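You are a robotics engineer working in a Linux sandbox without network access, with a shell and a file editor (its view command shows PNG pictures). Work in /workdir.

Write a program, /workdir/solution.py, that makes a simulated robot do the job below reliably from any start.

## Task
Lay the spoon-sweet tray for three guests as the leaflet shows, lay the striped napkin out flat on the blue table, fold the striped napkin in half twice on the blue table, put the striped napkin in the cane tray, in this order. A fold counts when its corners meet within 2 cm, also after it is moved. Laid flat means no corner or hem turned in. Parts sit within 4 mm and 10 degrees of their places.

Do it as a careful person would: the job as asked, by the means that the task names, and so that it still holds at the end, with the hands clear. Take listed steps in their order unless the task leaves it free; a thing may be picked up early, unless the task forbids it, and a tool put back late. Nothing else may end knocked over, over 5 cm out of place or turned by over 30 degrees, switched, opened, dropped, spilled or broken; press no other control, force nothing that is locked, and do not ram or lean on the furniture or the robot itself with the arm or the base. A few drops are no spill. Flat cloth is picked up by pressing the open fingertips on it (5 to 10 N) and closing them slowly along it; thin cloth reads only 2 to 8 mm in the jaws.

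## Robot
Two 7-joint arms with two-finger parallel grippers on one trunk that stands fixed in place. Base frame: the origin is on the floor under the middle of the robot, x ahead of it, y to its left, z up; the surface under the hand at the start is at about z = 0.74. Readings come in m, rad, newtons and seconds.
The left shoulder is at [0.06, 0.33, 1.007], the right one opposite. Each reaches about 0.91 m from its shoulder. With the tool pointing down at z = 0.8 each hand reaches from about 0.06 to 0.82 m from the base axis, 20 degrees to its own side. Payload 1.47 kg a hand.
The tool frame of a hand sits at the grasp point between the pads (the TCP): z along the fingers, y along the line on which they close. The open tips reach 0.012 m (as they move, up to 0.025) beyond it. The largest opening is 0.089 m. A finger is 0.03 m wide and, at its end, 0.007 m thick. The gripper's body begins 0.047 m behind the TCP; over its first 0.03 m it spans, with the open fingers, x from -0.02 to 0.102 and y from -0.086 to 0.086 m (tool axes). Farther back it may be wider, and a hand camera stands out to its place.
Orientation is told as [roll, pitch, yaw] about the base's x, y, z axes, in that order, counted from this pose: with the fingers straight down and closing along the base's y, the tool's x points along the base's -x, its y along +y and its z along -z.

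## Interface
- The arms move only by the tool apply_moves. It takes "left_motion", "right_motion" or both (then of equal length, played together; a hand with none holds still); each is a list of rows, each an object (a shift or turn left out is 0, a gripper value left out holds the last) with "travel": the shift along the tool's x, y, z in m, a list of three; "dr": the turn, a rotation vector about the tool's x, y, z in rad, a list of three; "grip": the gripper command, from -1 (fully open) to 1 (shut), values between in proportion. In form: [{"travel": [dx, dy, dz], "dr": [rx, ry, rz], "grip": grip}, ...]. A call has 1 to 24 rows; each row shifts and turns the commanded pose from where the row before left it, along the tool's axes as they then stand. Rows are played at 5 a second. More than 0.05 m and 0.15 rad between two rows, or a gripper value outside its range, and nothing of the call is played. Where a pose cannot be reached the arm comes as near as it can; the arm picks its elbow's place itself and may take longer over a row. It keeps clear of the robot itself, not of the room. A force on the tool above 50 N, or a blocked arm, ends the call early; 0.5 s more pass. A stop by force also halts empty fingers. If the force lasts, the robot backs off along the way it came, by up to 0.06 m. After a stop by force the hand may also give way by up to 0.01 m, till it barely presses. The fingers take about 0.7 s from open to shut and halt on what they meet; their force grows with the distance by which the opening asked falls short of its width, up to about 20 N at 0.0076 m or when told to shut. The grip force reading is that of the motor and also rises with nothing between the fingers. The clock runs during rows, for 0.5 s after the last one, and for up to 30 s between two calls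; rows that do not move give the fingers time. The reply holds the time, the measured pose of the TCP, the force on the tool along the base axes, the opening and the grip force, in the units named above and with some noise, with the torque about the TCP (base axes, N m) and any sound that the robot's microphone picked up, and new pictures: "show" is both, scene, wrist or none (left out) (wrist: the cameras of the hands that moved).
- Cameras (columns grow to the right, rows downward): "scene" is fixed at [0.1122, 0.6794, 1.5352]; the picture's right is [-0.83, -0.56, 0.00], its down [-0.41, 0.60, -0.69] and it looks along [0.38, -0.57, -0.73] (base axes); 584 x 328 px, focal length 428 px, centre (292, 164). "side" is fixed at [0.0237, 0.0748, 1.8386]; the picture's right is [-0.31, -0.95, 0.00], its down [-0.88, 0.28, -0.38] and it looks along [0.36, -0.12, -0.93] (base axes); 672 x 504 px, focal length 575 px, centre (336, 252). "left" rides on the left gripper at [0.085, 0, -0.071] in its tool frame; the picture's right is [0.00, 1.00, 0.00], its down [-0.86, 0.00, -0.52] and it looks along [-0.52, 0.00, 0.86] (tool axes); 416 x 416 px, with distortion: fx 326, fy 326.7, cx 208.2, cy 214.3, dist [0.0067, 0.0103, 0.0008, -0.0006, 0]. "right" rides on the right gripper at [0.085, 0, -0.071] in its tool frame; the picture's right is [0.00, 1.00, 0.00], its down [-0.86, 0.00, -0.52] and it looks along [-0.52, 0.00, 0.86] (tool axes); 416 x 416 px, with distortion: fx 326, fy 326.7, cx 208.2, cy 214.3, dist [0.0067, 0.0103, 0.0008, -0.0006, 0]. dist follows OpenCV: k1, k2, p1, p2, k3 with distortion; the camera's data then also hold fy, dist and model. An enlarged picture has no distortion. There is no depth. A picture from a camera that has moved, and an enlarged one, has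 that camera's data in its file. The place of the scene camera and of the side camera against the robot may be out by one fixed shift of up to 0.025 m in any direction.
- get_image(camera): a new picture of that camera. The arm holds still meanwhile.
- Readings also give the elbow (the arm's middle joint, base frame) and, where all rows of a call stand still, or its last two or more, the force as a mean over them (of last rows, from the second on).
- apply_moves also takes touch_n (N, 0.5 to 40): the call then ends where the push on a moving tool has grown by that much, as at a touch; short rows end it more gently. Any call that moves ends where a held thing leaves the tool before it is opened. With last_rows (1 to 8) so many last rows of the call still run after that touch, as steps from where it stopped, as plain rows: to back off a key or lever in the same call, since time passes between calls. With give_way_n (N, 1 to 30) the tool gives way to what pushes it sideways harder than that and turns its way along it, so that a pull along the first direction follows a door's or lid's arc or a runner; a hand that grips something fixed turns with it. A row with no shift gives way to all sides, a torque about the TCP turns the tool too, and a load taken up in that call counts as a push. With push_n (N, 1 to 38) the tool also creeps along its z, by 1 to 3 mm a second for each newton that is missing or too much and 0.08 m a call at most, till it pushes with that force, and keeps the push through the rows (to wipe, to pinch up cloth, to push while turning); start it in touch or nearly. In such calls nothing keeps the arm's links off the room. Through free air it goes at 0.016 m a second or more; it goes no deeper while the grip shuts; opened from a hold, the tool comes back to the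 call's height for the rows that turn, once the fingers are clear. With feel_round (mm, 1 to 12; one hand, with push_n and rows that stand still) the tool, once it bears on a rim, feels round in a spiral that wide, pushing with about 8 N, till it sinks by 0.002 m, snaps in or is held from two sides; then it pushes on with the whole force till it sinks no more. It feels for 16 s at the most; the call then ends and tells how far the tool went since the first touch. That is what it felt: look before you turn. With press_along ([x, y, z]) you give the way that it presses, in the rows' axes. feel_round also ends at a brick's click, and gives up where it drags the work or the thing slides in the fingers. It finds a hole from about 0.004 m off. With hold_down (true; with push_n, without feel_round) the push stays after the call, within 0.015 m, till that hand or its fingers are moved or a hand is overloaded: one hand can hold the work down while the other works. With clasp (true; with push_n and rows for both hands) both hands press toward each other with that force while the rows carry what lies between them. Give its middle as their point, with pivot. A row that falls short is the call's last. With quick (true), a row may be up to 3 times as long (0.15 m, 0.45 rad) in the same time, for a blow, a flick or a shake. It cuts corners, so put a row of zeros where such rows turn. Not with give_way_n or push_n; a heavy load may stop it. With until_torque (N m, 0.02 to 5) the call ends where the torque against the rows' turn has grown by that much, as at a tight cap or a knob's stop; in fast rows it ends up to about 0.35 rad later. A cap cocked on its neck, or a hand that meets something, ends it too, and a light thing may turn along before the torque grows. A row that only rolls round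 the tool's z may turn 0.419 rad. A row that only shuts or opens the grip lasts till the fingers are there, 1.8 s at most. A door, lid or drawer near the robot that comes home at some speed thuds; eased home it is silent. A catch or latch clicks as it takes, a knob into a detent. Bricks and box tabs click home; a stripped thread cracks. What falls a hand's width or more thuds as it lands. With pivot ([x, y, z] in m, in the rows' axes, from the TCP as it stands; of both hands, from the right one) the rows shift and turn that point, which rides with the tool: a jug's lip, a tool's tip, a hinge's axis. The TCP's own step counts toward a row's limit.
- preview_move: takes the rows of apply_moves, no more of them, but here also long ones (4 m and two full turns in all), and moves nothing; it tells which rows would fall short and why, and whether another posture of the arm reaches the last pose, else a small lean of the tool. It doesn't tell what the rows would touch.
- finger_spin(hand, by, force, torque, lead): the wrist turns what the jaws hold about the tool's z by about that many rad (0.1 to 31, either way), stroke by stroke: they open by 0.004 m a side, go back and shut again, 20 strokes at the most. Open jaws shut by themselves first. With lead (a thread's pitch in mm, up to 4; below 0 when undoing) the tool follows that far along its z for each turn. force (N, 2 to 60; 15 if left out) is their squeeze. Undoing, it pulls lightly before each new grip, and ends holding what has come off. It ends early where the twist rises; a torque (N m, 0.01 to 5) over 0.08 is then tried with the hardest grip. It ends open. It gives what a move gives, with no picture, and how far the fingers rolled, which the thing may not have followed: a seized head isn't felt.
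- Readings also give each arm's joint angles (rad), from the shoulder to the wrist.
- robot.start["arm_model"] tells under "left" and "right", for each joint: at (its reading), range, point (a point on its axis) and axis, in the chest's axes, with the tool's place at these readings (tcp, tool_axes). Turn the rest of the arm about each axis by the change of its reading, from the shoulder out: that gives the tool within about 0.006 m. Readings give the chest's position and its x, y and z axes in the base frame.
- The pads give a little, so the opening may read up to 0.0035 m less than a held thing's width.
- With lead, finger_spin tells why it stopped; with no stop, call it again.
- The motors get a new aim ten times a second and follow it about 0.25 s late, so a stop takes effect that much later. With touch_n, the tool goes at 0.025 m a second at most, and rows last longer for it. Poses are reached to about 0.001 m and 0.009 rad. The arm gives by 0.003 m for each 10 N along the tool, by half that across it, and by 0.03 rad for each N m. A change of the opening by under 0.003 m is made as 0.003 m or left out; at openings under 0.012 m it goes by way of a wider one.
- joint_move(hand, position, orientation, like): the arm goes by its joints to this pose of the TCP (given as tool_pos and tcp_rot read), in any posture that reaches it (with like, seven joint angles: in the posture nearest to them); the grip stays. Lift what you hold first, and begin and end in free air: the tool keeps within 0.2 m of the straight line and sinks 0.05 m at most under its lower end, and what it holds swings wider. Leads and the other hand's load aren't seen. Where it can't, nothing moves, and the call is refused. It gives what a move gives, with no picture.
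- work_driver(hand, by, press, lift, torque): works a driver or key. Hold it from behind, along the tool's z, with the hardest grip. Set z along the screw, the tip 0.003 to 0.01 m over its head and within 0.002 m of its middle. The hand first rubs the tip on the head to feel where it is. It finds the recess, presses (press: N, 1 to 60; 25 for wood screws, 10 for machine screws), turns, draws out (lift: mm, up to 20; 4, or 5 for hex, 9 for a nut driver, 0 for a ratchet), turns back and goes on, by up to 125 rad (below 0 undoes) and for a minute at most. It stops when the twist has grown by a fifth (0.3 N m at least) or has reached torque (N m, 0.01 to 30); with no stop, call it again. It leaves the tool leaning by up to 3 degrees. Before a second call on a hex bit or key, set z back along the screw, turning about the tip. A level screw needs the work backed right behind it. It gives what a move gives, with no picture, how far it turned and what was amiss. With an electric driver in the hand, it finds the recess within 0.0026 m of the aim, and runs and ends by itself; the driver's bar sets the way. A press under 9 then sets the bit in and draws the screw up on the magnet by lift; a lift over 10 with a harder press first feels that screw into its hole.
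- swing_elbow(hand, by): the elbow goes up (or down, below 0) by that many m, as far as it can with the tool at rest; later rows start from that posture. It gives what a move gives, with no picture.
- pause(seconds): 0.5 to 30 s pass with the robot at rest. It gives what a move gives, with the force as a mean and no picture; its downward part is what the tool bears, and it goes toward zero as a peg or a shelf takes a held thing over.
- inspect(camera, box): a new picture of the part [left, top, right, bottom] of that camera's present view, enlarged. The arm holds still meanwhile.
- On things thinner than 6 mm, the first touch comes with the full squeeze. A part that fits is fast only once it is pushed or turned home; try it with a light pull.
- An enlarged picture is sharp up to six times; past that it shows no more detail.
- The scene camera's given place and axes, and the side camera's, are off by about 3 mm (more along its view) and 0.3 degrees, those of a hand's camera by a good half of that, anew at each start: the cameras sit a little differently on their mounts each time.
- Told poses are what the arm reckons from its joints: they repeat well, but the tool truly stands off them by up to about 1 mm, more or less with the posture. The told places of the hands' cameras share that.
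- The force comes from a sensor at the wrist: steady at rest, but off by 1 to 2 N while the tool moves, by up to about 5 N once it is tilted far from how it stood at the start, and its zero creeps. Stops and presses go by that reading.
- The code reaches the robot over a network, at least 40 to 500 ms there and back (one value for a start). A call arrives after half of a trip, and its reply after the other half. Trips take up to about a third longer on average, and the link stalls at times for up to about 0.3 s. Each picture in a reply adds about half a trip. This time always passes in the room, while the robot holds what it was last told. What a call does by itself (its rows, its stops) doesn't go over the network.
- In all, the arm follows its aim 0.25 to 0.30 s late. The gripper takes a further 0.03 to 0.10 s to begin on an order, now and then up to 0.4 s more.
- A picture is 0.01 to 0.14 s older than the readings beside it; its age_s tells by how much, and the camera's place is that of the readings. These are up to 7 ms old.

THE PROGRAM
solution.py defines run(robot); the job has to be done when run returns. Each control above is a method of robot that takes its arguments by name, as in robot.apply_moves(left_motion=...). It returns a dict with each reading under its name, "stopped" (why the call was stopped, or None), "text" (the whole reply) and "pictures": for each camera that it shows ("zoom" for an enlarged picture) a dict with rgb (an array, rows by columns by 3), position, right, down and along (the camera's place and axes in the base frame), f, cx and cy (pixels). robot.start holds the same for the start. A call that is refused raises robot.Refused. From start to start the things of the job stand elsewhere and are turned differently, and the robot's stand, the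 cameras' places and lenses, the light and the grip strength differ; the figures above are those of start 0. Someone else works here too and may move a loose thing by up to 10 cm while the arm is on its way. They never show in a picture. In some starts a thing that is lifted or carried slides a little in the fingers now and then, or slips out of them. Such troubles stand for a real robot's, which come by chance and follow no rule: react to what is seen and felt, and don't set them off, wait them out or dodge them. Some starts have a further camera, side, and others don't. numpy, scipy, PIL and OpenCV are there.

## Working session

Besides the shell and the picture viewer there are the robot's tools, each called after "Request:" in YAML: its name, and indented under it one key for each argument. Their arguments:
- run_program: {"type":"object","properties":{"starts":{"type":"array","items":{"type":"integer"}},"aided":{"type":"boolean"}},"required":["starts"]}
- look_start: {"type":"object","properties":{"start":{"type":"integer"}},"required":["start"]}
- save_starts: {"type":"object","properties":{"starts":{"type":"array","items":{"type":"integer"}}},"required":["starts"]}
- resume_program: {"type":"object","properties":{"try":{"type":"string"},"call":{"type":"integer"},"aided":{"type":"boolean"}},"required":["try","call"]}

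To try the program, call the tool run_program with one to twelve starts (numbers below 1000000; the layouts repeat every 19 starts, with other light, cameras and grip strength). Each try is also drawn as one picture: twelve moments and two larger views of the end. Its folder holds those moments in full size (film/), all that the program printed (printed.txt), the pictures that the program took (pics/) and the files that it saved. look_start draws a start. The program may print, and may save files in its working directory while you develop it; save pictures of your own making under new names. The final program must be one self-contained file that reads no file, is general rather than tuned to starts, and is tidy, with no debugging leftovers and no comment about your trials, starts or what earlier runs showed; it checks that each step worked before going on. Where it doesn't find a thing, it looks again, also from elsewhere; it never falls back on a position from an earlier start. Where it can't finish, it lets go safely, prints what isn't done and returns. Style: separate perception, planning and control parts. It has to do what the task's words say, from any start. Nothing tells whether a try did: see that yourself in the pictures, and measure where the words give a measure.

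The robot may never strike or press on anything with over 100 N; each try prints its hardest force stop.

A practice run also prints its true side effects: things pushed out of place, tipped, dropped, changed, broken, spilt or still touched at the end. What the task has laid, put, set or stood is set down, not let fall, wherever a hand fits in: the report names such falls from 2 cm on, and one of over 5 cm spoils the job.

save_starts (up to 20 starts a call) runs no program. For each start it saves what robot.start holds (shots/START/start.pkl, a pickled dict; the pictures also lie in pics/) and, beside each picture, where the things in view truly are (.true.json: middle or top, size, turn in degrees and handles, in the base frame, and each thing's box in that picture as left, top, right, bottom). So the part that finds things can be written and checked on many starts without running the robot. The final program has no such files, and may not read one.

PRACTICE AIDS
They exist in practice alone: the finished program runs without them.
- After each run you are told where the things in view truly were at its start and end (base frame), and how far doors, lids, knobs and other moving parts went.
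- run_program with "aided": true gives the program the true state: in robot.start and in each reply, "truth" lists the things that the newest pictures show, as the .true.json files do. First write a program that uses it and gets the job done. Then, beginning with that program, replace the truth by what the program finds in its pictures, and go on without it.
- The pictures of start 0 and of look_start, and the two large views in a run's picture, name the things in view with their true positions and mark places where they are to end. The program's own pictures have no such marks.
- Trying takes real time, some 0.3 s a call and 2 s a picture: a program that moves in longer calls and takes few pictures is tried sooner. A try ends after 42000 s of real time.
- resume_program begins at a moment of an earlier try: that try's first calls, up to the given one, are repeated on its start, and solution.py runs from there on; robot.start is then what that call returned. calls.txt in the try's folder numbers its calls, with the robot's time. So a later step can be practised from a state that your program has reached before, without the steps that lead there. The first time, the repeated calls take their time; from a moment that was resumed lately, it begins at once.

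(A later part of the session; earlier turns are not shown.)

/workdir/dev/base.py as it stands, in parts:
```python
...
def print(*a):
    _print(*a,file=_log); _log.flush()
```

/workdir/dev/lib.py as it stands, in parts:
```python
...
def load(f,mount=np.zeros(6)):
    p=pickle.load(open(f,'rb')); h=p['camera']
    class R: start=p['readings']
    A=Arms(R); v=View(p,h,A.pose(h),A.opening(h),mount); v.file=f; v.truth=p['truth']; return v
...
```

```bash
cd /workdir; cat dev/p4_control.py dev/p9_run.py dev/debug.py; cat dev/xh.py
```

```text
# ======================================================================================
# Control
# ======================================================================================

ROW_TIME = 0.2
ROWS_PER_CALL = 24
ROW_TURN = 0.14
STILL = {"travel": [0.0, 0.0, 0.0]}


def grip_command(opening):
    return float(np.clip(1 - 2 * opening / MAX_OPENING, -1, 1))


class Arms:
    """Moves the hands along straight stretches and keeps the newest readings."""

    def __init__(self, robot):
        self.robot = robot
        self.readings = robot.start

    def pose(self, hand):
        p = np.array(self.readings[hand + "_tool_pos"])
        R = Rotation.from_euler("xyz", self.readings[hand + "_tcp_rot"]).as_matrix() @ TOOL_DOWN
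        last_joint = self.readings[hand + "_joint angles"][6] * (1 if hand == "left" else -1)
        return Pose.from_axes(p, R, bearing(p - 0.2 * R[:, 2] - SHOULDER[hand]) + np.pi + last_joint)

    def opening(self, hand):
        return self.readings[hand + "_width"]

    def squeeze(self, hand):
        return self.readings[hand + "_grip_force"]

    def force(self, hand):
        return np.array(self.readings[hand + "_ft_force"])

    def play(self, rows, **options):
        """Plays rows and tells how the call ended: done, touch, lost, short or blocked."""
        self.readings = self.robot.apply_moves(**{hand + "_motion": r for hand, r in rows.items()}, **options)
        stopped = self.readings["stopped"]
        if stopped:
            return "touch" if "as was asked" in stopped else "lost" if "held" in stopped else "blocked"
        return "short" if "out of reach" in self.readings["text"] else "done"

    def rows(self, ways, speed, opening=None):
        """Rows of equal number that take each hand through its poses."""
        tracks = {hand: [self.pose(hand)] for hand in ways}
        for goals in zip(*ways.values()):
            goals = {hand: wound(hand, goal) for hand, goal in zip(ways, goals)}
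            steps = 1
            for hand, b in goals.items():
                a = tracks[hand][-1]
                steps = max(steps, dist(a.p, b.p) / (speed * ROW_TIME),
                            (abs(b.yaw - a.yaw) + dist(a.lean, b.lean)) / ROW_TURN)
            steps = int(np.ceil(steps))
            for hand, b in goals.items():
                a = tracks[hand][-1]
                tracks[hand] += [a.mix(b, (i + 1) / steps) for i in range(steps)]
        grip = {} if opening is None else {"grip": grip_command(opening)}
        return {hand: [dict(grip, travel=(a.R.T @ (b.p - a.p)).tolist(),
                            dr=Rotation.from_matrix(a.R.T @ b.R).as_rotvec().tolist())
                       for a, b in zip(track, track[1:])] for hand, track in tracks.items()}

    def follow(self, ways, speed=0.22, opening=None, **options):
        rows = self.rows(ways, speed, opening)
        count = len(next(iter(rows.values())))
        for first in range(0, count, ROWS_PER_CALL):
            outcome = self.play({hand: r[first:first + ROWS_PER_CALL] for hand, r in rows.items()}, **options)
            if outcome != "done":
                return outcome
        return "done"

    def go(self, hand, *poses, **options):
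        return self.follow({hand: poses}, **options)

    def settle(self, hand, pose, point=(0.0, 0.0, 0.0), tolerance=0.0004):
        """Takes out what the joints' friction leaves of a move, judged at a point that rides with the tool."""
        for _ in range(4):
            now = self.pose(hand)
            off = pose.p + pose.R @ point - now.p - now.R @ point
            if np.linalg.norm(off * [1, 1, 0.3]) < tolerance:
                break
            self.go(hand, now.at(now.p + off))

    def set_opening(self, hands, opening, rows=2, **options):
        """Opens or shuts the jaws evenly over a number of rows."""
        ramps = {hand: np.linspace(grip_command(self.opening(hand)), grip_command(opening), rows + 1)[1:]
                 for hand in hands}
        return self.play({hand: [{"grip": float(g)} for g in ramp] for hand, ramp in ramps.items()}, **options)

    def rest(self, seconds=0.5):
        self.readings = self.robot.pause(seconds=seconds)

    def raise_elbow(self, hand):
        """Swings the elbow back over the line from shoulder to hand if it has drifted aside."""
        pose = self.pose(hand)
        ahead = unit((pose.p - 0.247 * pose.R[:, 2] - SHOULDER[hand])[:2])
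        elbow = np.array(self.readings[hand + "_elbow"]) - SHOULDER[hand]
        if abs(ahead[0] * elbow[1] - ahead[1] * elbow[0]) > 0.06:
            try:
                self.readings = self.robot.swing_elbow(hand=hand, by=0.15)
            except self.robot.Refused:
                pass

    def unwind(self, hand):
        """Where the shoulder has wound up, brings it back with the hand staying where it is, high in free air."""
        joints, pose = list(self.readings[hand + "_joint angles"]), self.pose(hand)
        if abs(joints[2]) > 0.6:
            joints[:3] = -SIDE[hand] * bearing(arm_links(hand, pose)[0]), 0.0, 0.0
            joints[4] = 0.0
            try:
                self.readings = self.robot.joint_move(hand=hand, position=self.readings[hand + "_tool_pos"],
                                                      orientation=self.readings[hand + "_tcp_rot"], like=joints)
            except self.robot.Refused:
                pass
            note('UNWIND', hand, self.readings[hand + "_joint angles"])

    def picture(self, hand):
        return self.robot.get_image(camera=hand)["pictures"][hand]


class Setback(Exception):
    """An attempt that failed in a way that another one may mend."""


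def persist(complaint, step, *arguments, attempts=6):
    """Repeats a step after each setback, and gives up with the complaint in the end."""
    for _ in range(attempts):
        try:
            return step(*arguments)
        except Setback as setback:
            note('SETBACK', setback)
            reason = setback
    raise Trouble(f"{complaint}: {reason}")


class Bench:
    """The arms, their cameras and the scene: looking, and getting about."""

    def __init__(self, robot):
        self.arms, self.scene = Arms(robot), Scene()
        self.mounts = {hand: np.zeros(6) for hand in HANDS}
        self.tints = {hand: TABLE_TINT for hand in HANDS}
        self.calibrated = set()

    def look(self, hand):
        arms = self.arms
        view = View(arms.picture(hand), hand, arms.pose(hand), arms.opening(hand), self.mounts[hand], self.tints[hand])
        self.tints[hand] = view.tint
        return view

    def travel(self, hand, goal, opening=None, load=np.zeros((0, 3)), solids=None):
        """Takes a hand, with the points of its load, over whatever stands in between."""
        start = self.arms.pose(hand)
        body = np.vstack([hand_points(self.arms.opening(hand) if opening is None else opening), load])
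        route = plan_route(hand, start, goal, body, self.scene.solids() if solids is None else solids)
        if opening is not None and route[0].height > start.height + 0.005:
            self.arms.go(hand, route[0])
        outcome = self.arms.go(hand, *route, opening=opening)
        if outcome == "short":
            self.arms.raise_elbow(hand)
            outcome = self.arms.go(hand, *route[-2:])
        return outcome

    def park(self, hand):
        if dist(self.arms.pose(hand).p, PARKED[hand].p) > 0.02:
            self.travel(hand, PARKED[hand])
        self.arms.unwind(hand)

    def take_turn(self, hand):
        """Clears the table for one hand."""
        self.park(HANDS[hand == "left"])

    def survey(self):
        """Looks the whole table over with both hands, from other places again while something is missing."""
        arms = self.arms
        arms.follow({hand: [arms.pose(hand).at_height(0.36)] for hand in HANDS})
        arms.follow({hand: [survey_pose(hand, SURVEY_SPOTS[hand][0], 0.1)] for hand in HANDS}, opening=MAX_OPENING)
        for shift, slant in ((0.0, 0.1), (0.06, -0.1)):
            views = []
            for hand in HANDS:
                arms.raise_elbow(hand)
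                for spot in SURVEY_SPOTS[hand]:
                    arms.go(hand, survey_pose(hand, np.add(spot, shift), slant))
                    views.append(self.look(hand))
                arms.go(hand, PARKED[hand])
            if self.scene.survey(views):
                break
        note('survey', [(t.kind.name, t.xy, round(t.yaw, 2), round(getattr(t, 'match', 0), 2)) for t in self.scene.standing()])
        return views

    def calibrate(self, hand, tray):
        """Finds how a hand's camera truly sits, from views of a tray with the tool turned on the spot."""
        if hand in self.calibrated:
            return
        views = []
        for pose in calibration_poses(hand, tray, self.scene.solids()):
            self.travel(hand, pose, MAX_OPENING)
            view, before = self.look(hand), tray.xy
            if self.scene.refresh(view, tray):
                views = (views if dist(before, tray.xy) < 0.009 else []) + [view.without(self.scene.upright())]
        if len(views) >= 3:
            found = fit(views, tray, (0.008, 0.004, 0.002, 0.002), mount=self.mounts[hand])
            tray.xy, tray.yaw = found.xy, found.yaw
            self.calibrated.add(hand)
            note('mount', hand, self.mounts[hand] * 1000, found.score)


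def run(robot):
    bench = Bench(robot)
    try:
        bench.survey()
        TrayLayer(bench).lay()
        NapkinFolder(bench).tidy_away()
    except Trouble as trouble:
        print("Not done:", trouble)
    for hand in HANDS:
        bench.park(hand)

# ---- debug wrapper (not in the final program)
import pickle as _pk, time as _time, builtins as _bi, traceback as _tb
_log = open('log.txt', 'w'); _T0 = _time.time()
def note(*a):
    if a and a[0] == 'HANG':
        if OPT.get('watch'):
            r = a[1]; A = Arms(r); A.readings = r.last; m = (A.pose('left').p + A.pose('right').p) / 2 - [0, 0, 0.14]; p = _SPY[0].start0
            d = m - p['position']; u = p['cx'] + p['f'] * (d @ p['right']) / (d @ p['along']); v = p['cy'] + p['f'] * (d @ p['down']) / (d @ p['along'])
            try: r.inspect(camera='scene', box=[int(max(u - 85, 0)), int(max(v - 85, 0)), int(min(u + 85, 584)), int(min(v + 85, 328))]); note('SNAP hang', r.n)
            except Exception as e: note(e)
        return
    if a and a[0] == 'CLOTH':
        c = a[1]; t = [t for t in _SPY[0].truth or [] if t['name'] == 'striped napkin']; C = np.array(t[0]['own_corners']) if t else None
        return note('SNAP view', a[2], 'share %.2f' % c.share, 'box', np.round(2000 * np.sort(c.box().kind.half)).astype(int), 'd', round(1000 * c.flaw().depth),
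                    *(['T', t[0]['lies_open'], [round(dist(C[i], C[j]) * 1000) for i, j in ((0, 1), (1, 2), (2, 3), (3, 0), (0, 2), (1, 3))], 'z', np.round((C[:, 2] - .74) * 1000).astype(int)] if t else []))
    with np.printoptions(precision=4, suppress=True, linewidth=200):
        _bi.print(*[round(x, 4) if isinstance(x, float) else x for x in a], file=_log); _log.flush()
Pose.__repr__ = lambda s: 'P(%.4f %.4f h%.4f y%.2f l%.2f,%.2f)' % (s.p[0], s.p[1], s.p[2]-TABLE_Z, s.yaw, *s.lean)
class Spy:
    def __init__(s, robot):
        s._r = robot; s.start = robot.start; s.Refused = robot.Refused; s.n = 0; s.last = robot.start; s.truth = robot.start.get('truth'); s.tag = ''; s.start0 = robot.start.get('pictures', {}).get('scene')
    def __getattr__(s, name):
        f = getattr(s._r, name)
        def call(**kw):
            rep = f(**kw); s.n += 1
            import sys
            fr = sys._getframe(1); chain = []
            while fr and len(chain) < 9: chain.append(fr.f_code.co_name); fr = fr.f_back
            chain = [c for c in chain if c not in ('play', 'follow', 'go', 'picture', 'run', '_run', '<module>', '_run_code', '_run_module_as_main','<listcomp>','<genexpr>')][:3]
            if 'time_s' in rep:
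                s.last = rep; A = Arms(s); A.readings = rep
                hs = [h for h in HANDS if h + '_motion' in kw or kw.get('hand') == h] or (list(HANDS) if name == 'pause' else [])
                ex = [l[:30]+'..'+l[-80:] if 'reach' in l else l[:75] for l in rep['text'].split('\n') if not l.startswith(('time_s','left_','right_','chest','left joints','right joints','stops so'))]
                ex = ['touch' if 'force on the tool changed' in e else e for e in ex]
                note('  #%d t%.0f/%.0f %s' % (s.n, rep['time_s'], _time.time()-_T0, '<'.join(chain)), *['%s %r F%s w%.4f g%.0f' % (h[0].upper(), A.pose(h), str(rep[h+'_ft_force']).replace(' ',''), rep[h+'_width'], rep[h+'_grip_force']) for h in hs], *ex)
            for k, p in rep.get('pictures', {}).items():
                s.truth = rep.get('truth')
                _pk.dump(dict(p, truth=rep.get('truth'), camera=kw.get('camera'), box=kw.get('box'), readings={a: b for a, b in s.last.items() if a.startswith(('left_', 'right_', 'time'))}, chain=chain), open('c%03d.pkl' % s.n, 'wb'))
                nap = [t for t in rep.get('truth') or [] if t['name'] == 'striped napkin']
                note('  #%d pic %s %s' % (s.n, kw.get('camera'), '<'.join(chain)), *([str(nap[0]['own_corners']).replace(' ',''), nap[0]['lies_open']] if nap and s.tag == 'cloth' else []))
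            return rep
        return call
_refresh = Scene.refresh
def _spy_refresh(self, view, thing, held=(), **kw):
    masked = view.without([o for o in (*self.upright(), *held) if o is not thing]); before = (thing.xy, thing.yaw)
    r = _refresh(self, view, thing, held, **kw)
    n = _SPY[0].n; _pk.dump(dict(n=n, kind=thing.kind.name, before=before, after=(thing.xy, thing.yaw), lift=thing.lift, clear=np.packbits(masked.clear), eye=view.eye, axes=view.axes, ok=r), open('f%03d_%s.pk' % (n, thing.kind.name[-4:]), 'wb'))
    return r
Scene.refresh = _spy_refresh
_align = Scene.align_tray
def _spy_align(self, view, landmark, held):
    masked = view.without([*self.upright(), held]); b = self.tray.xy; r = _align(self, view, landmark, held); n = _SPY[0].n
    _pk.dump(dict(n=n, kind=landmark.kind.name, radius=landmark.kind.radius, before=(landmark.xy, landmark.yaw), after=(landmark.xy + self.tray.xy - b, landmark.yaw), lift=0, clear=np.packbits(masked.clear), eye=view.eye, axes=view.axes, ok=r), open('f%03d_align.pk' % n, 'wb'))
    return r
Scene.align_tray = _spy_align
_SPY = []
_run = run
def run(robot):
    try:
        _SPY.append(Spy(robot)); return _run(_SPY[0])
    except Exception:
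        note(_tb.format_exc()); raise

Tip.__repr__ = lambda s: 'Tip(%.3f %.3f t%.1f l%.2f)' % (*s.xy, s.turn, s.likeness)
Line.__repr__ = lambda s: 'Line(%.3f %.3f y%.2f s%.3f h%.3f)' % (*s.middle, s.yaw, s.span, s.height)
def ticket():
    import os
    for i in range(100):
        try: os.close(os.open('/workdir/dev/tickets/%d' % i, os.O_CREAT | os.O_EXCL)); return i
        except FileExistsError: pass
def save(name, *things):
    _pk.dump(things, open(name, 'wb'))

import random
DEEPEST_FLAWS = (0.0115, 0.016, 0.016)
def _truth(self, tag, zoom=False):
    r = self.arms.robot; A = self.arms
    tips = np.array([A.pose(h).p + TIP_LENGTH * A.pose(h).R[:, 2] for h in HANDS])
    r.get_image(camera='right')
    t = [t for t in r.truth or [] if t['name'] == 'striped napkin']
    note('STAGE', tag, r.n, str(dict(tips=np.round(tips, 4).tolist(), C=t[0]['own_corners'] if t else None, w=[A.opening(h) for h in HANDS])))
    if zoom and r.start0:
        p = r.start0; d = tips.mean(0) - [0, 0, 0.06] - p['position']; u = p['cx'] + p['f'] * (d @ p['right']) / (d @ p['along']); v = p['cy'] + p['f'] * (d @ p['down']) / (d @ p['along'])
        try: r.inspect(camera='scene', box=[int(max(u - 55, 0)), int(max(v - 55, 0)), int(min(u + 55, 584)), int(min(v + 55, 328))]); note('SNAP hang', r.n)
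        except Exception as e: note(e)
def _margin(self, carry, lines):
    P = carry.poses(lines); S = self.scene.solids()
    sw = {h: [a.mix(b, t) for a, b in zip(P[h], P[h][1:]) for t in (0.25, 0.5, 0.75, 1)] for h in HANDS}
    return min(*(reach_margin(h, p) for h in HANDS for p in P[h]), *(clearance(sw[h], hand_points(0.0), S).min() - 0.003 for h in HANDS),
               *(arms_apart(dict(zip(HANDS, q))) - 0.003 for q in zip(*P.values())), *(2 - abs(arm_posture(h, a)[2] - arm_posture(h, b)[2]) for h in HANDS for a, b in zip(P[h], P[h][1:])))
def _edge(self, carry, L):
    T = self.scene.table; yaw = wrap(T.yaw, np.pi / 2); best = None
    if abs(wrap(carry.down[-1].yaw)) > 1.8: return None
    for back, y in itertools.product((0.05, 0.035, 0.02), (-0.1, -0.05, -0.15, 0.0, -0.2)):
        xs = np.arange(0.1, 0.5, 0.002); x = xs[np.argmax(T.gap(patch(xs, y)) < 0)]
        e = Line(np.array([x, y]), carry.down[-1].yaw + wrap(yaw - carry.down[-1].yaw), carry.down[-1].span)
        down = [e.moved(-back, L + 0.02), e.moved(-back, 0.06), e.moved(0.02, 0.04), e.moved(L + 0.005, 0.035, -0.35), e.moved(L + 0.04, 0.02, -0.35), e.moved(L + 0.04, 0.008, -0.35)]
        G = Thing(Kind('n', (0.08, e.span / 2 + 0.01), 0, 0), e.moved(0.08, 0).middle, e.yaw).corners()
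        m = min(_margin(self, carry, [carry.down[0]] + down), *(s.gap(G).min() - 0.005 for s in self.scene.solids()))
        if m > 0.003: return down
def _fold(self, cloth, folds):
    style = Style(random.choice((0.036, 0.04, 0.044)), random.choice((12, 18)) if folds else 7)
    OPT.update(dip=0.035 if folds else random.choice((0.008, 0.03)))
    carry = plan_fold(cloth, style, self.site, self.scene.table, self.scene.solids())
    if not carry:
        self.spread(cloth); raise Setback("it lies out of reach")
    note('FOLD', carry.up[0], carry.down[-1], carry.margin, OPT['dip'])
    self.pinch_up(cloth, carry)
    _truth(self, 'P')
    if not folds:
        self.trace(carry, carry.up, 0.12); _truth(self, 'H'); self.trace(carry, carry.down, 0.12); _truth(self, 'L%d' % (1000 * OPT['dip']))
        return self.release(carry)
    L, last = carry.down[0].height - 0.014, carry.down[-1]; way = -np.sign(last.tilt)
    V = {'long': carry.down, 'std': drape(last, way, L, 0.02)}
    edge = _edge(self, carry, L)
    if edge: V['edge'] = edge
    names = random.sample(list(V), len(V))[:2]
    self.trace(carry, carry.up[:1], 0.12)
    for k, name in enumerate(names):
        down = V[name]
        self.trace(carry, ([replace(V[names[0]][-1], height=L + 0.014, tilt=0.0)] if k else [replace(carry.up[0], height=L + 0.014)]) + down[:1], 0.12); _truth(self, 'H', zoom=k == 0)
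        self.trace(carry, down[1:], 0.12); _truth(self, name)
    carry.down = down
    self.release(carry)
NapkinFolder.fold = _fold
def run(robot):
    random.seed(ticket()); OPT.update(rounds=18, again=True)
    B = Bench(robot); B.survey()
    try: TrayLayer(B).lay()
    except Trouble as t: note('TROUBLE', t)
    note('TRAY DONE', robot.n); robot.tag = 'cloth'
    try: NapkinFolder(B).tidy_away()
    except Trouble as t: note('TROUBLE', t)
    for hand in HANDS: B.park(hand)
```

```bash
cd /workdir; cat dev/cl.py dev/t29.py dev/t10.py; python3 dev/cl.py '034*' | cut -c1-420 | head -60; python3 - <<'E'
import pickle,glob
f=sorted(glob.glob('runs/034_start196/c*.pkl'))[-3]
p=pickle.load(open(f,'rb'))
for t in p['truth']:
    if 'napkin' in t['name']: print(t)
E
```

```text
# compact cloth log: cl.py 'run*'
import sys,glob,re
for d in sorted(glob.glob('/workdir/runs/'+sys.argv[1]),key=lambda s:int(s.split('start')[-1])):
    out=[]; on=False; opt={}
    for l in open(d+'/log.txt'):
        w=l.split()
        if l.startswith('TRAY DONE'): on=True
        if l.startswith('TROUBLE'): out.append('!'+l[8:50].strip())
        if not on: continue
        if l.startswith('OPT'): opt=dict(x.split('=') for x in w[1:])
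        if l.startswith('SNAP view'):
            s=float(w[4]); m=re.search(r'box \[ ?(\d+) +(\d+)\] d (-?\d+)(?: T ([\d.]+) \[(.*?)\])?',l); D=sorted(map(int,m[5].split(','))) if m[5] else [0]*6
            x='d'+m[3] if s>0.85 else 'e%d[%s,%s]d%s'%(D[1],m[1],m[2],m[3]) if D[1]<50 and D[2]>220 else 'E%d[%s,%s]d%s'%(D[5],m[1],m[2],m[3]) if D[5]<90 else ''
            out.append('| #%s %d%s'%(w[2],round(s*100),x))
        elif l.startswith('WIPE'): out.append('WIPE%s'%opt.get('wipe',''))
        elif l.startswith('FLIP'): out.append('FLIP')
        elif l.startswith('TUG'): out.append('HI' if re.search(r'h0\.3',l) else 'tug')
        elif l.startswith('FOLD'): out.append('FOLD(%s)'%'/'.join('%.0f'%(1000*float(opt[k])) for k in ('lag','sag','run') if k in opt))
        elif l.startswith('STOW'): out.append('STOW')
        elif l.startswith('PINCH'):
            m=re.search(r'opening=([\d.]+), push=(\d+), cover=([\d.]+), inset=([\d.]+), turn=([\d.]+)',l)
            k={('0.038','6'):'',('0.038','3'):'L',('0.038','4'):'A',('0.05','10'):'F',('0.044','3'):'I',('0.038','5'):'',('0.038','8'):'',('0.05','7'):'F',('0.06','8'):''}.get((m[1],m[2]),'%s/%s:'%(m[1][3:],m[2]))
            out.append(k+'/'.join(x[1:] for x in w[1:3] if x[0] in 'lr'))
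        elif l.startswith('SETBACK'): out.append('x'+w[-2][:4]+w[-1][:4])
        elif l.startswith('ALL'): out.append('DONE')
        elif l.startswith('TRACE'): out.append('t:'+w[1])
        elif l.startswith('Traceback'): out.append('CRASH')
    print(d.split('start')[-1],' '.join(out)); print()
# before/after crops of wipes; up = the wipe's way
import sys,re; sys.path.insert(0,'/workdir/dev')
from lib import *
T=[]
for d in sorted(glob.glob('/workdir/runs/'+sys.argv[1])):
    last=None; pend=None; L=open(d+'/log.txt').read().split('\n')
    for i,l in enumerate(L):
        if l.startswith('SNAP view'):
            n=int(l.split()[2]); dd=re.search(r' d (-?\d+)',l)[1]
            if pend:
                xy,out=pend; pend=None
                for k,dk in (last,(n,dd)):
                    v=load(f'{d}/c{k:03d}.pkl'); t=[t for t in v.truth if t['name']=='striped napkin'][0]; C=np.array(t['own_corners']); c=C[np.linalg.norm(C[:,:2]-xy,axis=1).argmin()]
                    a=np.array([out[1],-out[0],0]); b=np.append(out,0); o=lifted(xy-0.025*out,0.002); res=0.00055
                    im=plane(v,o,a,b,0.04,0.044,res,grid=0)[:160,:145].copy(); q=(int(((c-o)@a+0.04)/res),int((0.044-(c-o)@b)/res)); cv2.circle(im,q,2,(0,255,0),-1)
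                    cv2.putText(im,'%s#%d d%s z%d'%(d[-3:],k,dk,round((c[2]-.74)*1000)),(2,11),0,0.38,(0,0,120),1); T.append(im)
            last=(n,dd)
        if l.startswith('WIPE'):
            x=[float(a) for a in re.findall(r'-?\d+\.\d*(?:e-?\d+)?',l.replace('float64','').replace('float32',''))]; pend=np.array(x[:2]),np.array(x[2:4])
montage(T,10)
# top views of given pictures: t10.py cols size run:n,n ...
import sys; sys.path.insert(0,'/workdir/dev')
from t5 import *
cols,size=int(sys.argv[1]),int(sys.argv[2]); T=[]
for a in sys.argv[3:]:
    pat,ns=a.split(':'); d=glob.glob(f'/workdir/runs/{pat}')[0]
    for n in ns.split(','):
        v=load(f'{d}/c{int(n):03d}.pkl'); t=[t for t in v.truth if t['name']=='striped napkin'][0]; C=np.array(t['own_corners'])
        W=0.18 if t["lies_open"]>0.36 else 0.115; g=Grid.around(t["centre"][:2],W,2*W/size)
        o=cv2.remap(v.picture['rgb'],v.project(lifted(g.xy,0.001)).astype(np.float32),None,cv2.INTER_CUBIC)[size-1::-1,size-1::-1].copy()
        for i,p in enumerate(C):
            q=size-1-(p[:2]-g.low)/g.cell; q=(int(round(q[1])),int(round(q[0]))); cv2.circle(o,q,2,(0,255,0),1); cv2.putText(o,'%d:%d'%(i,round((p[2]-.74)*1000)),(q[0]+4-34*(i>1),q[1]-3+15*(i%2)),0,0.36,(0,0,255),1)
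        cv2.putText(o,'%s#%s T%.2f'%(d[-3:],n,t['lies_open']),(3,13),0,0.4,(255,255,255),1); T.append(o)
montage(T,cols)
195 | #292 34 tug 2.4 | #303 42 2.4/8.8 | #325 77 2.4/2.0 | #346 103d9 2.0/2.4 | #366 105d7 FOLD() 36/7:2.0/2.0 | #383 53e3[141,283]d7 FOLD() 4/12:2.0/3.2 | #408 28E13[145,150]d9 STOW 8.0 F2.4 xcanetray | #436 35 L2.4/8.0 | #456 50 2.4/8.0 | #478 75 2.4/2.4 | #499 103d6 FOLD() 4/7:2.0/2.0 | #516 52e19[143,284]d6 FOLD() 36/12:4.0/2.4 | #544 32E85[166,180]d19 tug L2.0 | #555 35 HI A3.6 | #567 33 HI 2.0 | #579 38 HI I2.

196 | #300 34 tug 2.3 | #311 35 tug L3.5 | #325 37 A2.3/2.0 | #343 55 2.0/2.0 | #361 87d7 4.7/2.0 | #383 100d11 2.0/2.0 | #400 104d15 WIPE | #408 103d4 FOLD() 4/7:4.3/2.0 | #428 54e8[143,281]d4 FOLD() 4/12:2.3/2.3 | #453 27E13[141,143]d4 STOW 4.3 DONE F3.1 | #485 26 L4.7/1.6 | #507 34 2.0/2.3 | #527 45 2.3/2.0 | #547 45 L8.6/2.7 | #566 45 A2.0/2.3 | #583 61 2.0/8.6 | #603 88d19 2.3/2.0 | #623 92d17 0.0/2.3 xmissit !t

197 | #456 32 tug 4.7 | #470 35 tug L3.9 | #484 35 A2.7/2.3 | #506 65 9.0/2.3 | #526 91d7 4.3/2.0 | #546 98d18 WIPE | #555 100d9 0.0/2.3 xmissit | #576 101d9 2.0/2.0 | #593 99d11 2.3/2.3 | #613 102d7 FOLD() 44/7:10.9/2.0 !the napkin is not to be seen in full

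198 | #342 34 tug 2.9 | #353 46 1.9/2.4 | #371 86d6 1.9/1.9 | #388 103d7 FOLD() 36/7:1.9/1.9 | #408 54e14[143,285]d11 FOLD() 36/18:1.9/1.6 | #432 33 L4.5/1.9 | #452 28 A0.8/2.4 | #469 51 1.9/8.3 | #486 96d19 WIPE | #494 98d14 WIPE | #502 97d14 FLIP 1.9/1.9 | #519 61 1.9/5.1 | #539 62 L4.0/4.5 | #561 58 A0.8/1.9 | #578 103d8 1.9/1.9 | #596 104d8 FOLD() 44/7:1.9/1.9 | #613 54e22[143,280]d3 FOLD() 44/12:3.2/2.4 | #638 2

199 | #919 33 tug 2.4 | #930 36 tug L1.3 | #942 29 A8.8/2.0 | #962 67 2.0/2.0 | #979 95d23 WIPE | #990 102d11 2.0/2.4 | #1009 101d9 2.0/2.0 | #1026 103d9 FOLD() 44/7:2.0/2.0 | #1043 52e40[141,284]d6 FOLD() 4/18:1.5/8.4 | #1069 27E39[143,147]d9 STOW 4.8 DONE F9.2 | #1101 44 L2.8/6.0 | #1123 61 2.0/2.0 | #1140 100d12 WIPE | #1148 100d10 2.0/2.0 | #1165 101d10 FOLD() 4/7:2.0/2.0 | #1182 51e11[143,280]d9 FOLD() 4/12:1.5/

200 | #523 34 tug 1.9 | #534 38 L1.9/3.3 | #559 45 2.2/2.2 | #579 82 1.5/2.2 | #599 91d23 2.2/8.9 | #619 102d6 2.2/1.9 t:short t:short | #640 104d4 FOLD() 36/7:1.9/2.2 | #660 53e15[141,286]d6 FOLD() 36/18:3.3/2.2 | #686 28E31[143,148]d8 STOW 6.7 DONE F5.9 | #718 25E23[137,147]d13 HI L0.7 | #730 32 9.2/7.8 | #749 48 2.2/3.0 | #770 69 1.9/3.0 | #790 86d15 2.2/3.7 | #812 99d21 WIPE | #820 102d13 WIPE | #828 102d12 FLIP 

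202 | #300 34 tug 3.1 | #311 45 2.4/3.1 | #332 71 2.4/2.0 | #353 100d7 2.4/2.4 | #373 103d4 FOLD() 36/7:2.4/2.4 | #394 53e8[143,280]d6 FOLD() 4/12:3.1/3.1 | #421 27E12[142,142]d5 STOW 9.9 DONE F10.9 | #452 38 L2.4/2.4 | #472 43 A2.4/1.7 | #492 53 0.7/2.4 | #513 50 L2.4/2.4 | #535 48 A2.7/2.4 | #556 96d15 WIPE | #564 99d6 FOLD() 36/7:2.0/2.0 | #582 52e30[140,282]d6 FOLD() 44/12:2.7/1.7 | #606 28E20[146,148]d16 STOW 11

203 !a glass is not in its pocket: it is not to | #497 33 tug 2.0 | #508 34 tug L2.0 | #519 34 A5.2/4.0 | #539 56 1.6/2.0 | #558 102d4 FOLD() 4/7:2.0/1.6 | #575 52e20[141,281]d18 L2.0/2.0 | #593 103d8 2.0/2.3 | #612 103d14 WIPE | #620 103d13 WIPE | #628 103d8 tug 0.0 xmissit | #643 103d6 tug 0.0 xmissit | #660 103d7 tug 0.0 xmissit | #677 102d10 2.0/2.3 | #698 97d6 2.0/2.3 | #717 92d6 2.0/3.2 | #739 91d8 3.6/9.2 | #7

204 | #306 36 tug 2.5 | #318 40 L2.0/10.1 | #336 65 10.1/2.0 | #356 94d3 2.0/2.0 | #373 102d7 FOLD() 36/7:2.0/2.0 | #391 53e11[143,283]d8 FOLD() 4/18:2.0/2.0 | #415 36 L2.0/0.0 xmissit | #431 36 A3.1/2.5 | #450 38 HI 2.0 | #462 41 I3.1/2.0 | #480 33 F2.8/1.7 | #498 49 2.0/6.7 | #515 67 2.0/10.4 | #533 92d18 2.0/2.0 | #553 102d12 WIPE | #561 103d12 FLIP 2.0/2.5 | #577 62 4.8/2.0 | #597 94d11 0.0/2.0 xmissit !the napki

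205 | #560 33 tug 2.0 | #571 44 2.0/2.3 | #590 77 2.0/7.5 | #609 89d6 1.7/2.0 | #630 103d16 WIPE | #639 104d16 FLIP 2.0/2.0 | #655 65 3.2/2.0 | #672 67 L4.9/2.0 | #694 67 A2.9/2.0 | #712 92d14 2.3/2.0 | #730 95d8 2.0/2.0 | #748 102d9 2.0/2.0 | #765 102d11 2.0/2.0 | #782 100d11 FOLD() 4/7:3.5/2.0 | #800 49e44[140,281]d8 L2.0/2.3 | #817 57 2.0/1.7 | #836 97d14 WIPE | #844 103d11 FOLD() 36/7:2.0/2.0 !the napkin is not f

206 | #305 34 tug 2.5 | #316 45 2.8/1.9 | #338 69 2.5/2.5 | #358 93d14 2.5/1.9 | #381 99d26 WIPE | #389 95d23 2.5/2.5 | #414 101d6 FOLD() 44/7:10.9/1.9 | #432 53e16[141,287]d8 FOLD() 4/18:1.9/1.9 | #456 28 STOW 3.1 F3.1 xcanetray | #488 33 L1.9/2.5 | #508 64 8.4/1.9 | #525 95d21 WIPE | #533 95d23 WIPE | #541 95d23 FLIP 2.5/6.8 | #560 61 4.7/2.8 | #580 69 10.5/3.1 | #600 77 2.8/1.9 | #620 102d18 WIPE !the napkin is no

207 | #299 34 tug 2.3 | #310 34 tug L2.1 | #321 28 HI A3.1 | #336 48 2.9/2.1 | #353 72 3.1/2.1 | #371 71 L2.3/2.3 | #392 65 A2.3/2.1 | #409 59 HI 2.3 | #421 44 I0.0/10.9 xmissit | #435 47 HI F2.9 | #448 36 HI L2.1 | #460 34 HI A3.1 | #475 36 2.9/2.1 | #497 49 3.9/2.3 | #515 96d16 WIPE | #523 100d15 FLIP 2.1/3.1 | #542 60 3.6/1.6 t:short t:short t:short | #564 100d19 WIPE !the napkin is not laid flat and folded

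{'name': 'striped napkin', 'centre': [0.487, -0.151, 0.743], 'corners': [[0.37, -0.019, 0.742], [0.379, -0.288, 0.749], [0.601, -0.269, 0.748], [0.62, -0.012, 0.744]], 'top_z': 0.756, 'own_corners': [[0.399, -0.281, 0.741], [0.601, -0.269, 0.748], [0.62, -0.012, 0.744], [0.37, -0.019, 0.742]], 'lies_open': 0.87}
```

```bash
cd /workdir; grep -n "WIPE" runs/034_start*/log.txt | cut -c1-200 | head -50; n=$(grep -n "WIPE" runs/034_start196/log.txt | head -1 | cut -d: -f1); sed -n "$((n-32)),$((n+22))p" runs/034_start196/log.txt | cut -c1-210
```

```text
runs/034_start196/log.txt:538:WIPE right Flaw(xy=array([ 0.3495, -0.0474], dtype=float32), outward=array([-0.7883,  0.6153]), depth=np.float64(0.015264337522473748)) 0.027
runs/034_start197/log.txt:696:WIPE right Flaw(xy=array([0.6015, 0.036 ], dtype=float32), outward=array([0.3996, 0.9167]), depth=np.float64(0.018439088914585774)) 0.0062
runs/034_start198/log.txt:628:WIPE right Flaw(xy=array([ 0.6291, -0.2424], dtype=float32), outward=array([ 0.6495, -0.7604]), depth=np.float64(0.018601075237738275)) 0.0482
runs/034_start198/log.txt:638:WIPE right Flaw(xy=array([ 0.6633, -0.2868], dtype=float32), outward=array([ 0.6378, -0.7702]), depth=np.float64(0.014422205101855956)) 0.0542
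runs/034_start199/log.txt:1201:WIPE left Flaw(xy=array([ 0.2574, -0.2183], dtype=float32), outward=array([-0.9593,  0.2824]), depth=np.float64(0.022561028345356955)) 0.0604
runs/034_start199/log.txt:1411:WIPE right Flaw(xy=array([ 0.3914, -0.4647], dtype=float32), outward=array([ 0.0489, -0.9988]), depth=np.float64(0.011704699910719625)) 0.0197
runs/034_start200/log.txt:1031:WIPE right Flaw(xy=array([ 0.4883, -0.0287], dtype=float32), outward=array([0.2888, 0.9574]), depth=np.float64(0.0208806130178211)) 0.03
runs/034_start200/log.txt:1041:WIPE right Flaw(xy=array([ 0.4022, -0.3795], dtype=float32), outward=array([-0.1988, -0.98  ]), depth=np.float64(0.012649110640673518)) 0.0203
runs/034_start202/log.txt:714:WIPE right Flaw(xy=array([ 0.4103, -0.3269], dtype=float32), outward=array([-0.6143, -0.7891]), depth=np.float64(0.015264337522473748)) 0.0232
runs/034_start203/log.txt:716:WIPE right Flaw(xy=array([ 0.3586, -0.4861], dtype=float32), outward=array([-0.5091, -0.8607]), depth=np.float64(0.014212670403551895)) 0.0196
runs/034_start203/log.txt:726:WIPE right Flaw(xy=array([ 0.3338, -0.5202], dtype=float32), outward=array([-0.4888, -0.8724]), depth=np.float64(0.012727922061357855)) 0.0188
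runs/034_start204/log.txt:732:WIPE right Flaw(xy=array([ 0.3165, -0.0083], dtype=float32), outward=array([-0.9119,  0.4105]), depth=np.float64(0.012)) 0.0282
runs/034_start205/log.txt:795:WIPE right Flaw(xy=array([ 0.5908, -0.1087], dtype=float32), outward=array([0.2126, 0.9771]), depth=np.float64(0.015811388300841896)) 0.0032
runs/034_start205/log.txt:1052:WIPE right Flaw(xy=array([ 0.544 , -0.0966], dtype=float32), outward=array([0.1095, 0.994 ]), depth=np.float64(0.01414213562373095)) 0.0217
runs/034_start206/log.txt:492:WIPE right Flaw(xy=array([ 0.5645, -0.0144], dtype=float32), outward=array([0.5098, 0.8603]), depth=np.float64(0.02640075756488817)) 0.035
runs/034_start206/log.txt:679:WIPE right Flaw(xy=array([ 0.6623, -0.2508], dtype=float32), outward=array([ 0.9526, -0.3041]), depth=np.float64(0.02118962010041709)) 0.0493
runs/034_start206/log.txt:689:WIPE right Flaw(xy=array([ 0.7043, -0.2612], dtype=float32), outward=array([ 0.9581, -0.2865]), depth=np.float64(0.022803508501982758)) 0.0568
runs/034_start206/log.txt:793:WIPE right Flaw(xy=array([ 0.3991, -0.3471], dtype=float32), outward=array([-0.4852, -0.8744]), depth=np.float64(0.018027756377319945)) 0.0217
runs/034_start207/log.txt:710:WIPE right Flaw(xy=array([ 0.2718, -0.2203], dtype=float32), outward=array([-0.9731,  0.2304]), depth=np.float64(0.016278820596099707)) 0.015
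runs/034_start207/log.txt:773:WIPE right Flaw(xy=array([ 0.3787, -0.4134], dtype=float32), outward=array([-0.2799, -0.96  ]), depth=np.float64(0.0194164878389476)) 0.0191
SPAN 0.259 0.2713 1.5453
  #375 t760/2102 trace<spread<flatten L P(0.3924 -0.0518 h0.0291 y1.57 l0.00,-0.00) F[-0.1,-0.4,-0.8] w0.0020 g28 R P(0.3922 -0.3198 h0.0285 y4.71 l0.00,-0.01) F[0.6,0.4,0.6] w0.0020 g28
  #376 t762/2111 touch_down<work_jaws<undo_pinches L P(0.3928 -0.0524 h0.0260 y1.57 l0.01,-0.00) F[0.2,-0.1,0.1] w0.0020 g28 touch
  #377 t763/2118 touch_down<work_jaws<undo_pinches R P(0.3926 -0.3193 h0.0264 y4.71 l0.00,-0.01) F[0.8,0.5,1.2] w0.0020 g28 touch
  #378 t765/2130 work_jaws<undo_pinches<spread L P(0.3733 -0.0519 h0.0250 y1.57 l0.01,-0.00) F[0.6,0.5,1.7] w0.0382 g0 R P(0.3722 -0.3194 h0.0259 y4.71 l0.00,-0.00) F[0.9,-0.4,1.1] w0.0374 g0
  #379 t766/2132 rise<undo_pinches<spread L P(0.3732 -0.0517 h0.0941 y1.57 l0.00,-0.00) F[0.4,0.2,-0.9] w0.0378 g0 R P(0.3726 -0.3199 h0.0961 y4.71 l0.01,-0.00) F[0.6,0.1,0.3] w0.0374 g0
  #380 t772/2137 travel<park<take_turn L P(0.2503 0.6203 h0.3597 y4.10 l0.00,-0.00) F[-0.4,0.4,-0.6] w0.0378 g0
  #381 t773/2138 travel<park<take_turn L P(0.2503 0.6201 h0.3596 y4.10 l0.00,0.00) F[0.0,0.2,-0.7] w0.0378 g0
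  #382 t777/2142 travel<view<fold_and_stow R P(0.4754 -0.1861 h0.3616 y3.47 l0.32,0.11) F[0.4,-0.2,-0.3] w0.0889 g0
  #383 pic right look<view<fold_and_stow [[0.344,-0.324,0.741],[0.614,-0.32,0.748],[0.62,-0.057,0.741],[0.374,-0.059,0.742]] 0.94
SNAP view 383 share 1.00 box [278 280] d 11 T 0.94 [270, 263, 246, 267, 384, 355] z [1 8 1 2]
EDGE Tip(0.620 -0.058 t1.4 l1.00) Tip(0.615 -0.320 t1.3 l1.00) 3.2117 0.0166
  #384 t781/2146 travel<come_over<pinch_up R P(0.5922 -0.3154 h0.1299 y4.70 l0.00,0.00) F[0.7,-0.1,-0.4] w0.0374 g0
  #385 t787/2151 travel<come_over<pinch_up L P(0.5967 -0.0635 h0.1294 y1.55 l0.00,0.00) F[-0.1,-0.1,-0.9] w0.0378 g0
  #386 pic right look<come_over<pinch_up [[0.344,-0.324,0.741],[0.614,-0.32,0.748],[0.62,-0.057,0.741],[0.374,-0.059,0.742]] 0.94
  #387 t788/2154 come_over<pinch_up<spread L P(0.5970 -0.0645 h0.0425 y1.55 l-0.00,-0.00) F[-0.3,0.2,-0.7] w0.0378 g0 R P(0.5920 -0.3147 h0.0421 y4.69 l0.00,-0.01) F[0.8,-0.2,0.2] w0.0374 g0
  #388 t790/2159 touch_down<work_jaws<pinch_up L P(0.5971 -0.0640 h0.0256 y1.55 l-0.00,-0.00) F[0.2,0.0,0.2] w0.0378 g0 touch
  #389 t792/2167 touch_down<work_jaws<pinch_up R P(0.5924 -0.3149 h0.0258 y4.69 l0.00,-0.01) F[0.8,-0.5,0.7] w0.0378 g0 touch
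  #390 t795/2183 work_jaws<pinch_up<spread L P(0.5807 -0.0641 h0.0257 y1.55 l0.00,-0.01) F[1.6,0.3,5.2] w0.0020 g28 R P(0.5746 -0.3145 h0.0259 y4.69 l0.00,-0.01) F[2.0,-0.1,5.4] w0.0020 g28
PINCH l2.0 r2.0 0.0166 Style(opening=0.038, push=6, cover=0.55, inset=0.0, turn=0.0)
  #391 t799/2204 trace<spread<flatten L P(0.2718 -0.0570 h0.2618 y1.57 l-0.01,-0.00) F[0.1,0.2,-0.9] w0.0020 g28 R P(0.2714 -0.3102 h0.2627 y4.72 l-0.00,-0.00) F[0.7,0.0,-0.1] w0.0020 g28
  #392 t800/2214 stretch<spread<flatten L P(0.2727 -0.0540 h0.2642 y1.57 l-0.01,-0.00) F[-0.2,-1.5,-0.7] w0.0020 g28 R P(0.2724 -0.3145 h0.2647 y4.72 l-0.00,-0.00) F[0.7,1.9,-0.1] w0.0020 g28 touch
SPAN 0.2515 0.2605 1.6997
  #393 t804/2239 trace<spread<flatten L P(0.5775 -0.0551 h0.0304 y1.57 l0.00,0.00) F[0.1,-0.3,-0.4] w0.0020 g28 R P(0.5766 -0.3137 h0.0286 y4.71 l0.00,0.00) F[1.0,0.3,0.0] w0.0020 g28
  #394 t806/2249 touch_down<work_jaws<undo_pinches L P(0.5772 -0.0554 h0.0259 y1.57 l0.00,0.00) F[0.0,-0.6,0.0] w0.0020 g28 touch
  #395 t807/2257 touch_down<work_jaws<undo_pinches R P(0.5759 -0.3136 h0.0261 y4.71 l0.00,0.00) F[0.6,0.5,1.0] w0.0020 g28 touch
  #396 t809/2268 work_jaws<undo_pinches<spread L P(0.5962 -0.0551 h0.0256 y1.57 l0.00,0.00) F[-0.6,-0.1,2.3] w0.0378 g0 R P(0.5954 -0.3140 h0.0255 y4.71 l0.00,0.00) F[-0.2,-0.2,2.5] w0.0374 g0
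  #397 t810/2272 rise<undo_pinches<spread L P(0.5968 -0.0553 h0.0939 y1.57 l0.01,0.00) F[-0.1,0.2,-0.8] w0.0378 g0 R P(0.5954 -0.3139 h0.0948 y4.71 l0.00,0.00) F[0.8,-0.4,-0.5] w0.0374 g0
  #398 t816/2276 travel<park<take_turn L P(0.2503 0.6193 h0.3626 y4.10 l-0.01,0.00) F[0.1,-0.2,-0.9] w0.0378 g0
  #399 t820/2281 travel<view<fold_and_stow R P(0.4738 -0.1875 h0.3627 y3.47 l0.32,0.11) F[0.2,-0.1,-0.1] w0.0889 g0
  #400 pic right look<view<fold_and_stow [[0.343,-0.326,0.741],[0.617,-0.32,0.746],[0.617,-0.047,0.741],[0.364,-0.054,0.743]] 0.99
SNAP view 400 share 1.04 box [279 281] d 15 T 0.99 [274, 273, 253, 273, 391, 367] z [1 6 1 3]
WIPE right Flaw(xy=array([ 0.3495, -0.0474], dtype=float32), outward=array([-0.7883,  0.6153]), depth=np.float64(0.015264337522473748)) 0.027
  #401 t823/2285 travel<come_over<wipe R P(0.3864 -0.0750 h0.1294 y4.05 l0.00,0.00) F[0.7,-0.1,0.2] w0.0000 g22
  #402 pic right look<come_over<wipe [[0.343,-0.326,0.741],[0.617,-0.32,0.746],[0.617,-0.047,0.741],[0.364,-0.054,0.743]] 0.99
  #403 t825/2288 come_over<wipe<flatten R P(0.3851 -0.0759 h0.0422 y4.05 l-0.00,0.00) F[0.7,-0.2,0.1] w0.0000 g22
  #404 t827/2295 touch_down<work_jaws<wipe R P(0.3853 -0.0754 h0.0255 y4.05 l0.00,0.00) F[0.6,-0.5,0.5] w0.0000 g23 touch
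  #405 t830/2308 work_jaws<wipe<flatten R P(0.3661 -0.0597 h0.0239 y4.05 l0.00,0.00) F[1.4,-0.8,2.5] w0.0499 g0
  #406 t831/2312 rise<wipe<flatten R P(0.3661 -0.0600 h0.0932 y4.05 l0.00,0.00) F[0.6,-0.4,0.1] w0.0499 g0
  #407 t834/2315 travel<view<fold_and_stow R P(0.4735 -0.1884 h0.3625 y3.47 l0.32,0.11) F[0.6,0.3,-0.1] w0.0889 g0
  #408 pic right look<view<fold_and_stow [[0.33,-0.308,0.741],[0.601,-0.293,0.746],[0.592,-0.02,0.741],[0.321,-0.032,0.739]] 0.99
SNAP view 408 share 1.03 box [275 281] d 4 T 0.99 [271, 273, 271, 276, 389, 383] z [ 1  6  1 -1]
FOLD Line(0.464 -0.162 y-4.68 s0.252 h0.100) Line(0.502 -0.208 y-5.18 s0.249 h0.008) 0.0086 0.008
  #409 t839/2321 travel<come_over<pinch_up R P(0.5900 -0.1572 h0.1292 y3.17 l-0.00,0.00) F[0.9,-0.3,0.1] w0.0402 g0
  #410 t844/2325 travel<come_over<pinch_up L P(0.3373 -0.1666 h0.1299 y3.18 l0.00,0.00) F[-0.2,0.1,-1.0] w0.0410 g0
  #411 pic right look<come_over<pinch_up [[0.33,-0.308,0.741],[0.601,-0.293,0.746],[0.592,-0.02,0.741],[0.321,-0.032,0.739]] 0.99
  #412 t846/2327 come_over<pinch_up<_fold L P(0.3381 -0.1669 h0.0428 y3.18 l0.00,0.00) F[0.0,0.1,-0.3] w0.0410 g0 R P(0.5905 -0.1576 h0.0421 y3.18 l0.00,0.00) F[0.4,-0.1,-0.2] w0.0402 g0
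  #413 t848/2332 touch_down<work_jaws<pinch_up L P(0.3391 -0.1666 h0.0256 y3.18 l0.00,-0.00) F[0.0,0.5,0.7] w0.0378 g0 touch
  #414 t850/2341 touch_down<work_jaws<pinch_up R P(0.5906 -0.1582 h0.0255 y3.18 l0.00,0.00) F[0.8,-0.2,1.2] w0.0402 g0 touch
  #415 t865/2428 work_jaws<pinch_up<_fold L P(0.3393 -0.1686 h0.0258 y3.17 l0.00,-0.01) F[-0.4,0.7,6.8] w0.0043 g4 R P(0.5920 -0.1579 h0.0256 y3.17 l0.01,0.00) F[0.4,-0.6,7.4] w0.0020 g28
  #416 t876/2507 set_opening<pinch_up<_fold L P(0.3393 -0.1686 h0.0258 y3.17 l0.00,-0.01) F[-0.3,0.7,7.0] w0.0043 g4
  #417 t887/2586 set_opening<pinch_up<_fold L P(0.3393 -0.1686 h0.0258 y3.17 l0.00,-0.01) F[-0.4,0.7,6.9] w0.0043 g4
  #418 t898/2668 set_opening<pinch_up<_fold L P(0.3393 -0.1686 h0.0258 y3.17 l0.00,-0.01) F[-0.5,0.8,6.9] w0.0043 g4
PINCH l4.3 r2.0 0.0086 Style(opening=0.04, push=7, cover=1.0, inset=0.0, turn=0.0)
  #419 pic right _truth<_fold<fold_and_stow [[0.329,-0.293,0.741],[0.603,-0.275,0.746],[0.595,-0.035,0.741],[0.323,-0.05,0.738]] 0.89
```

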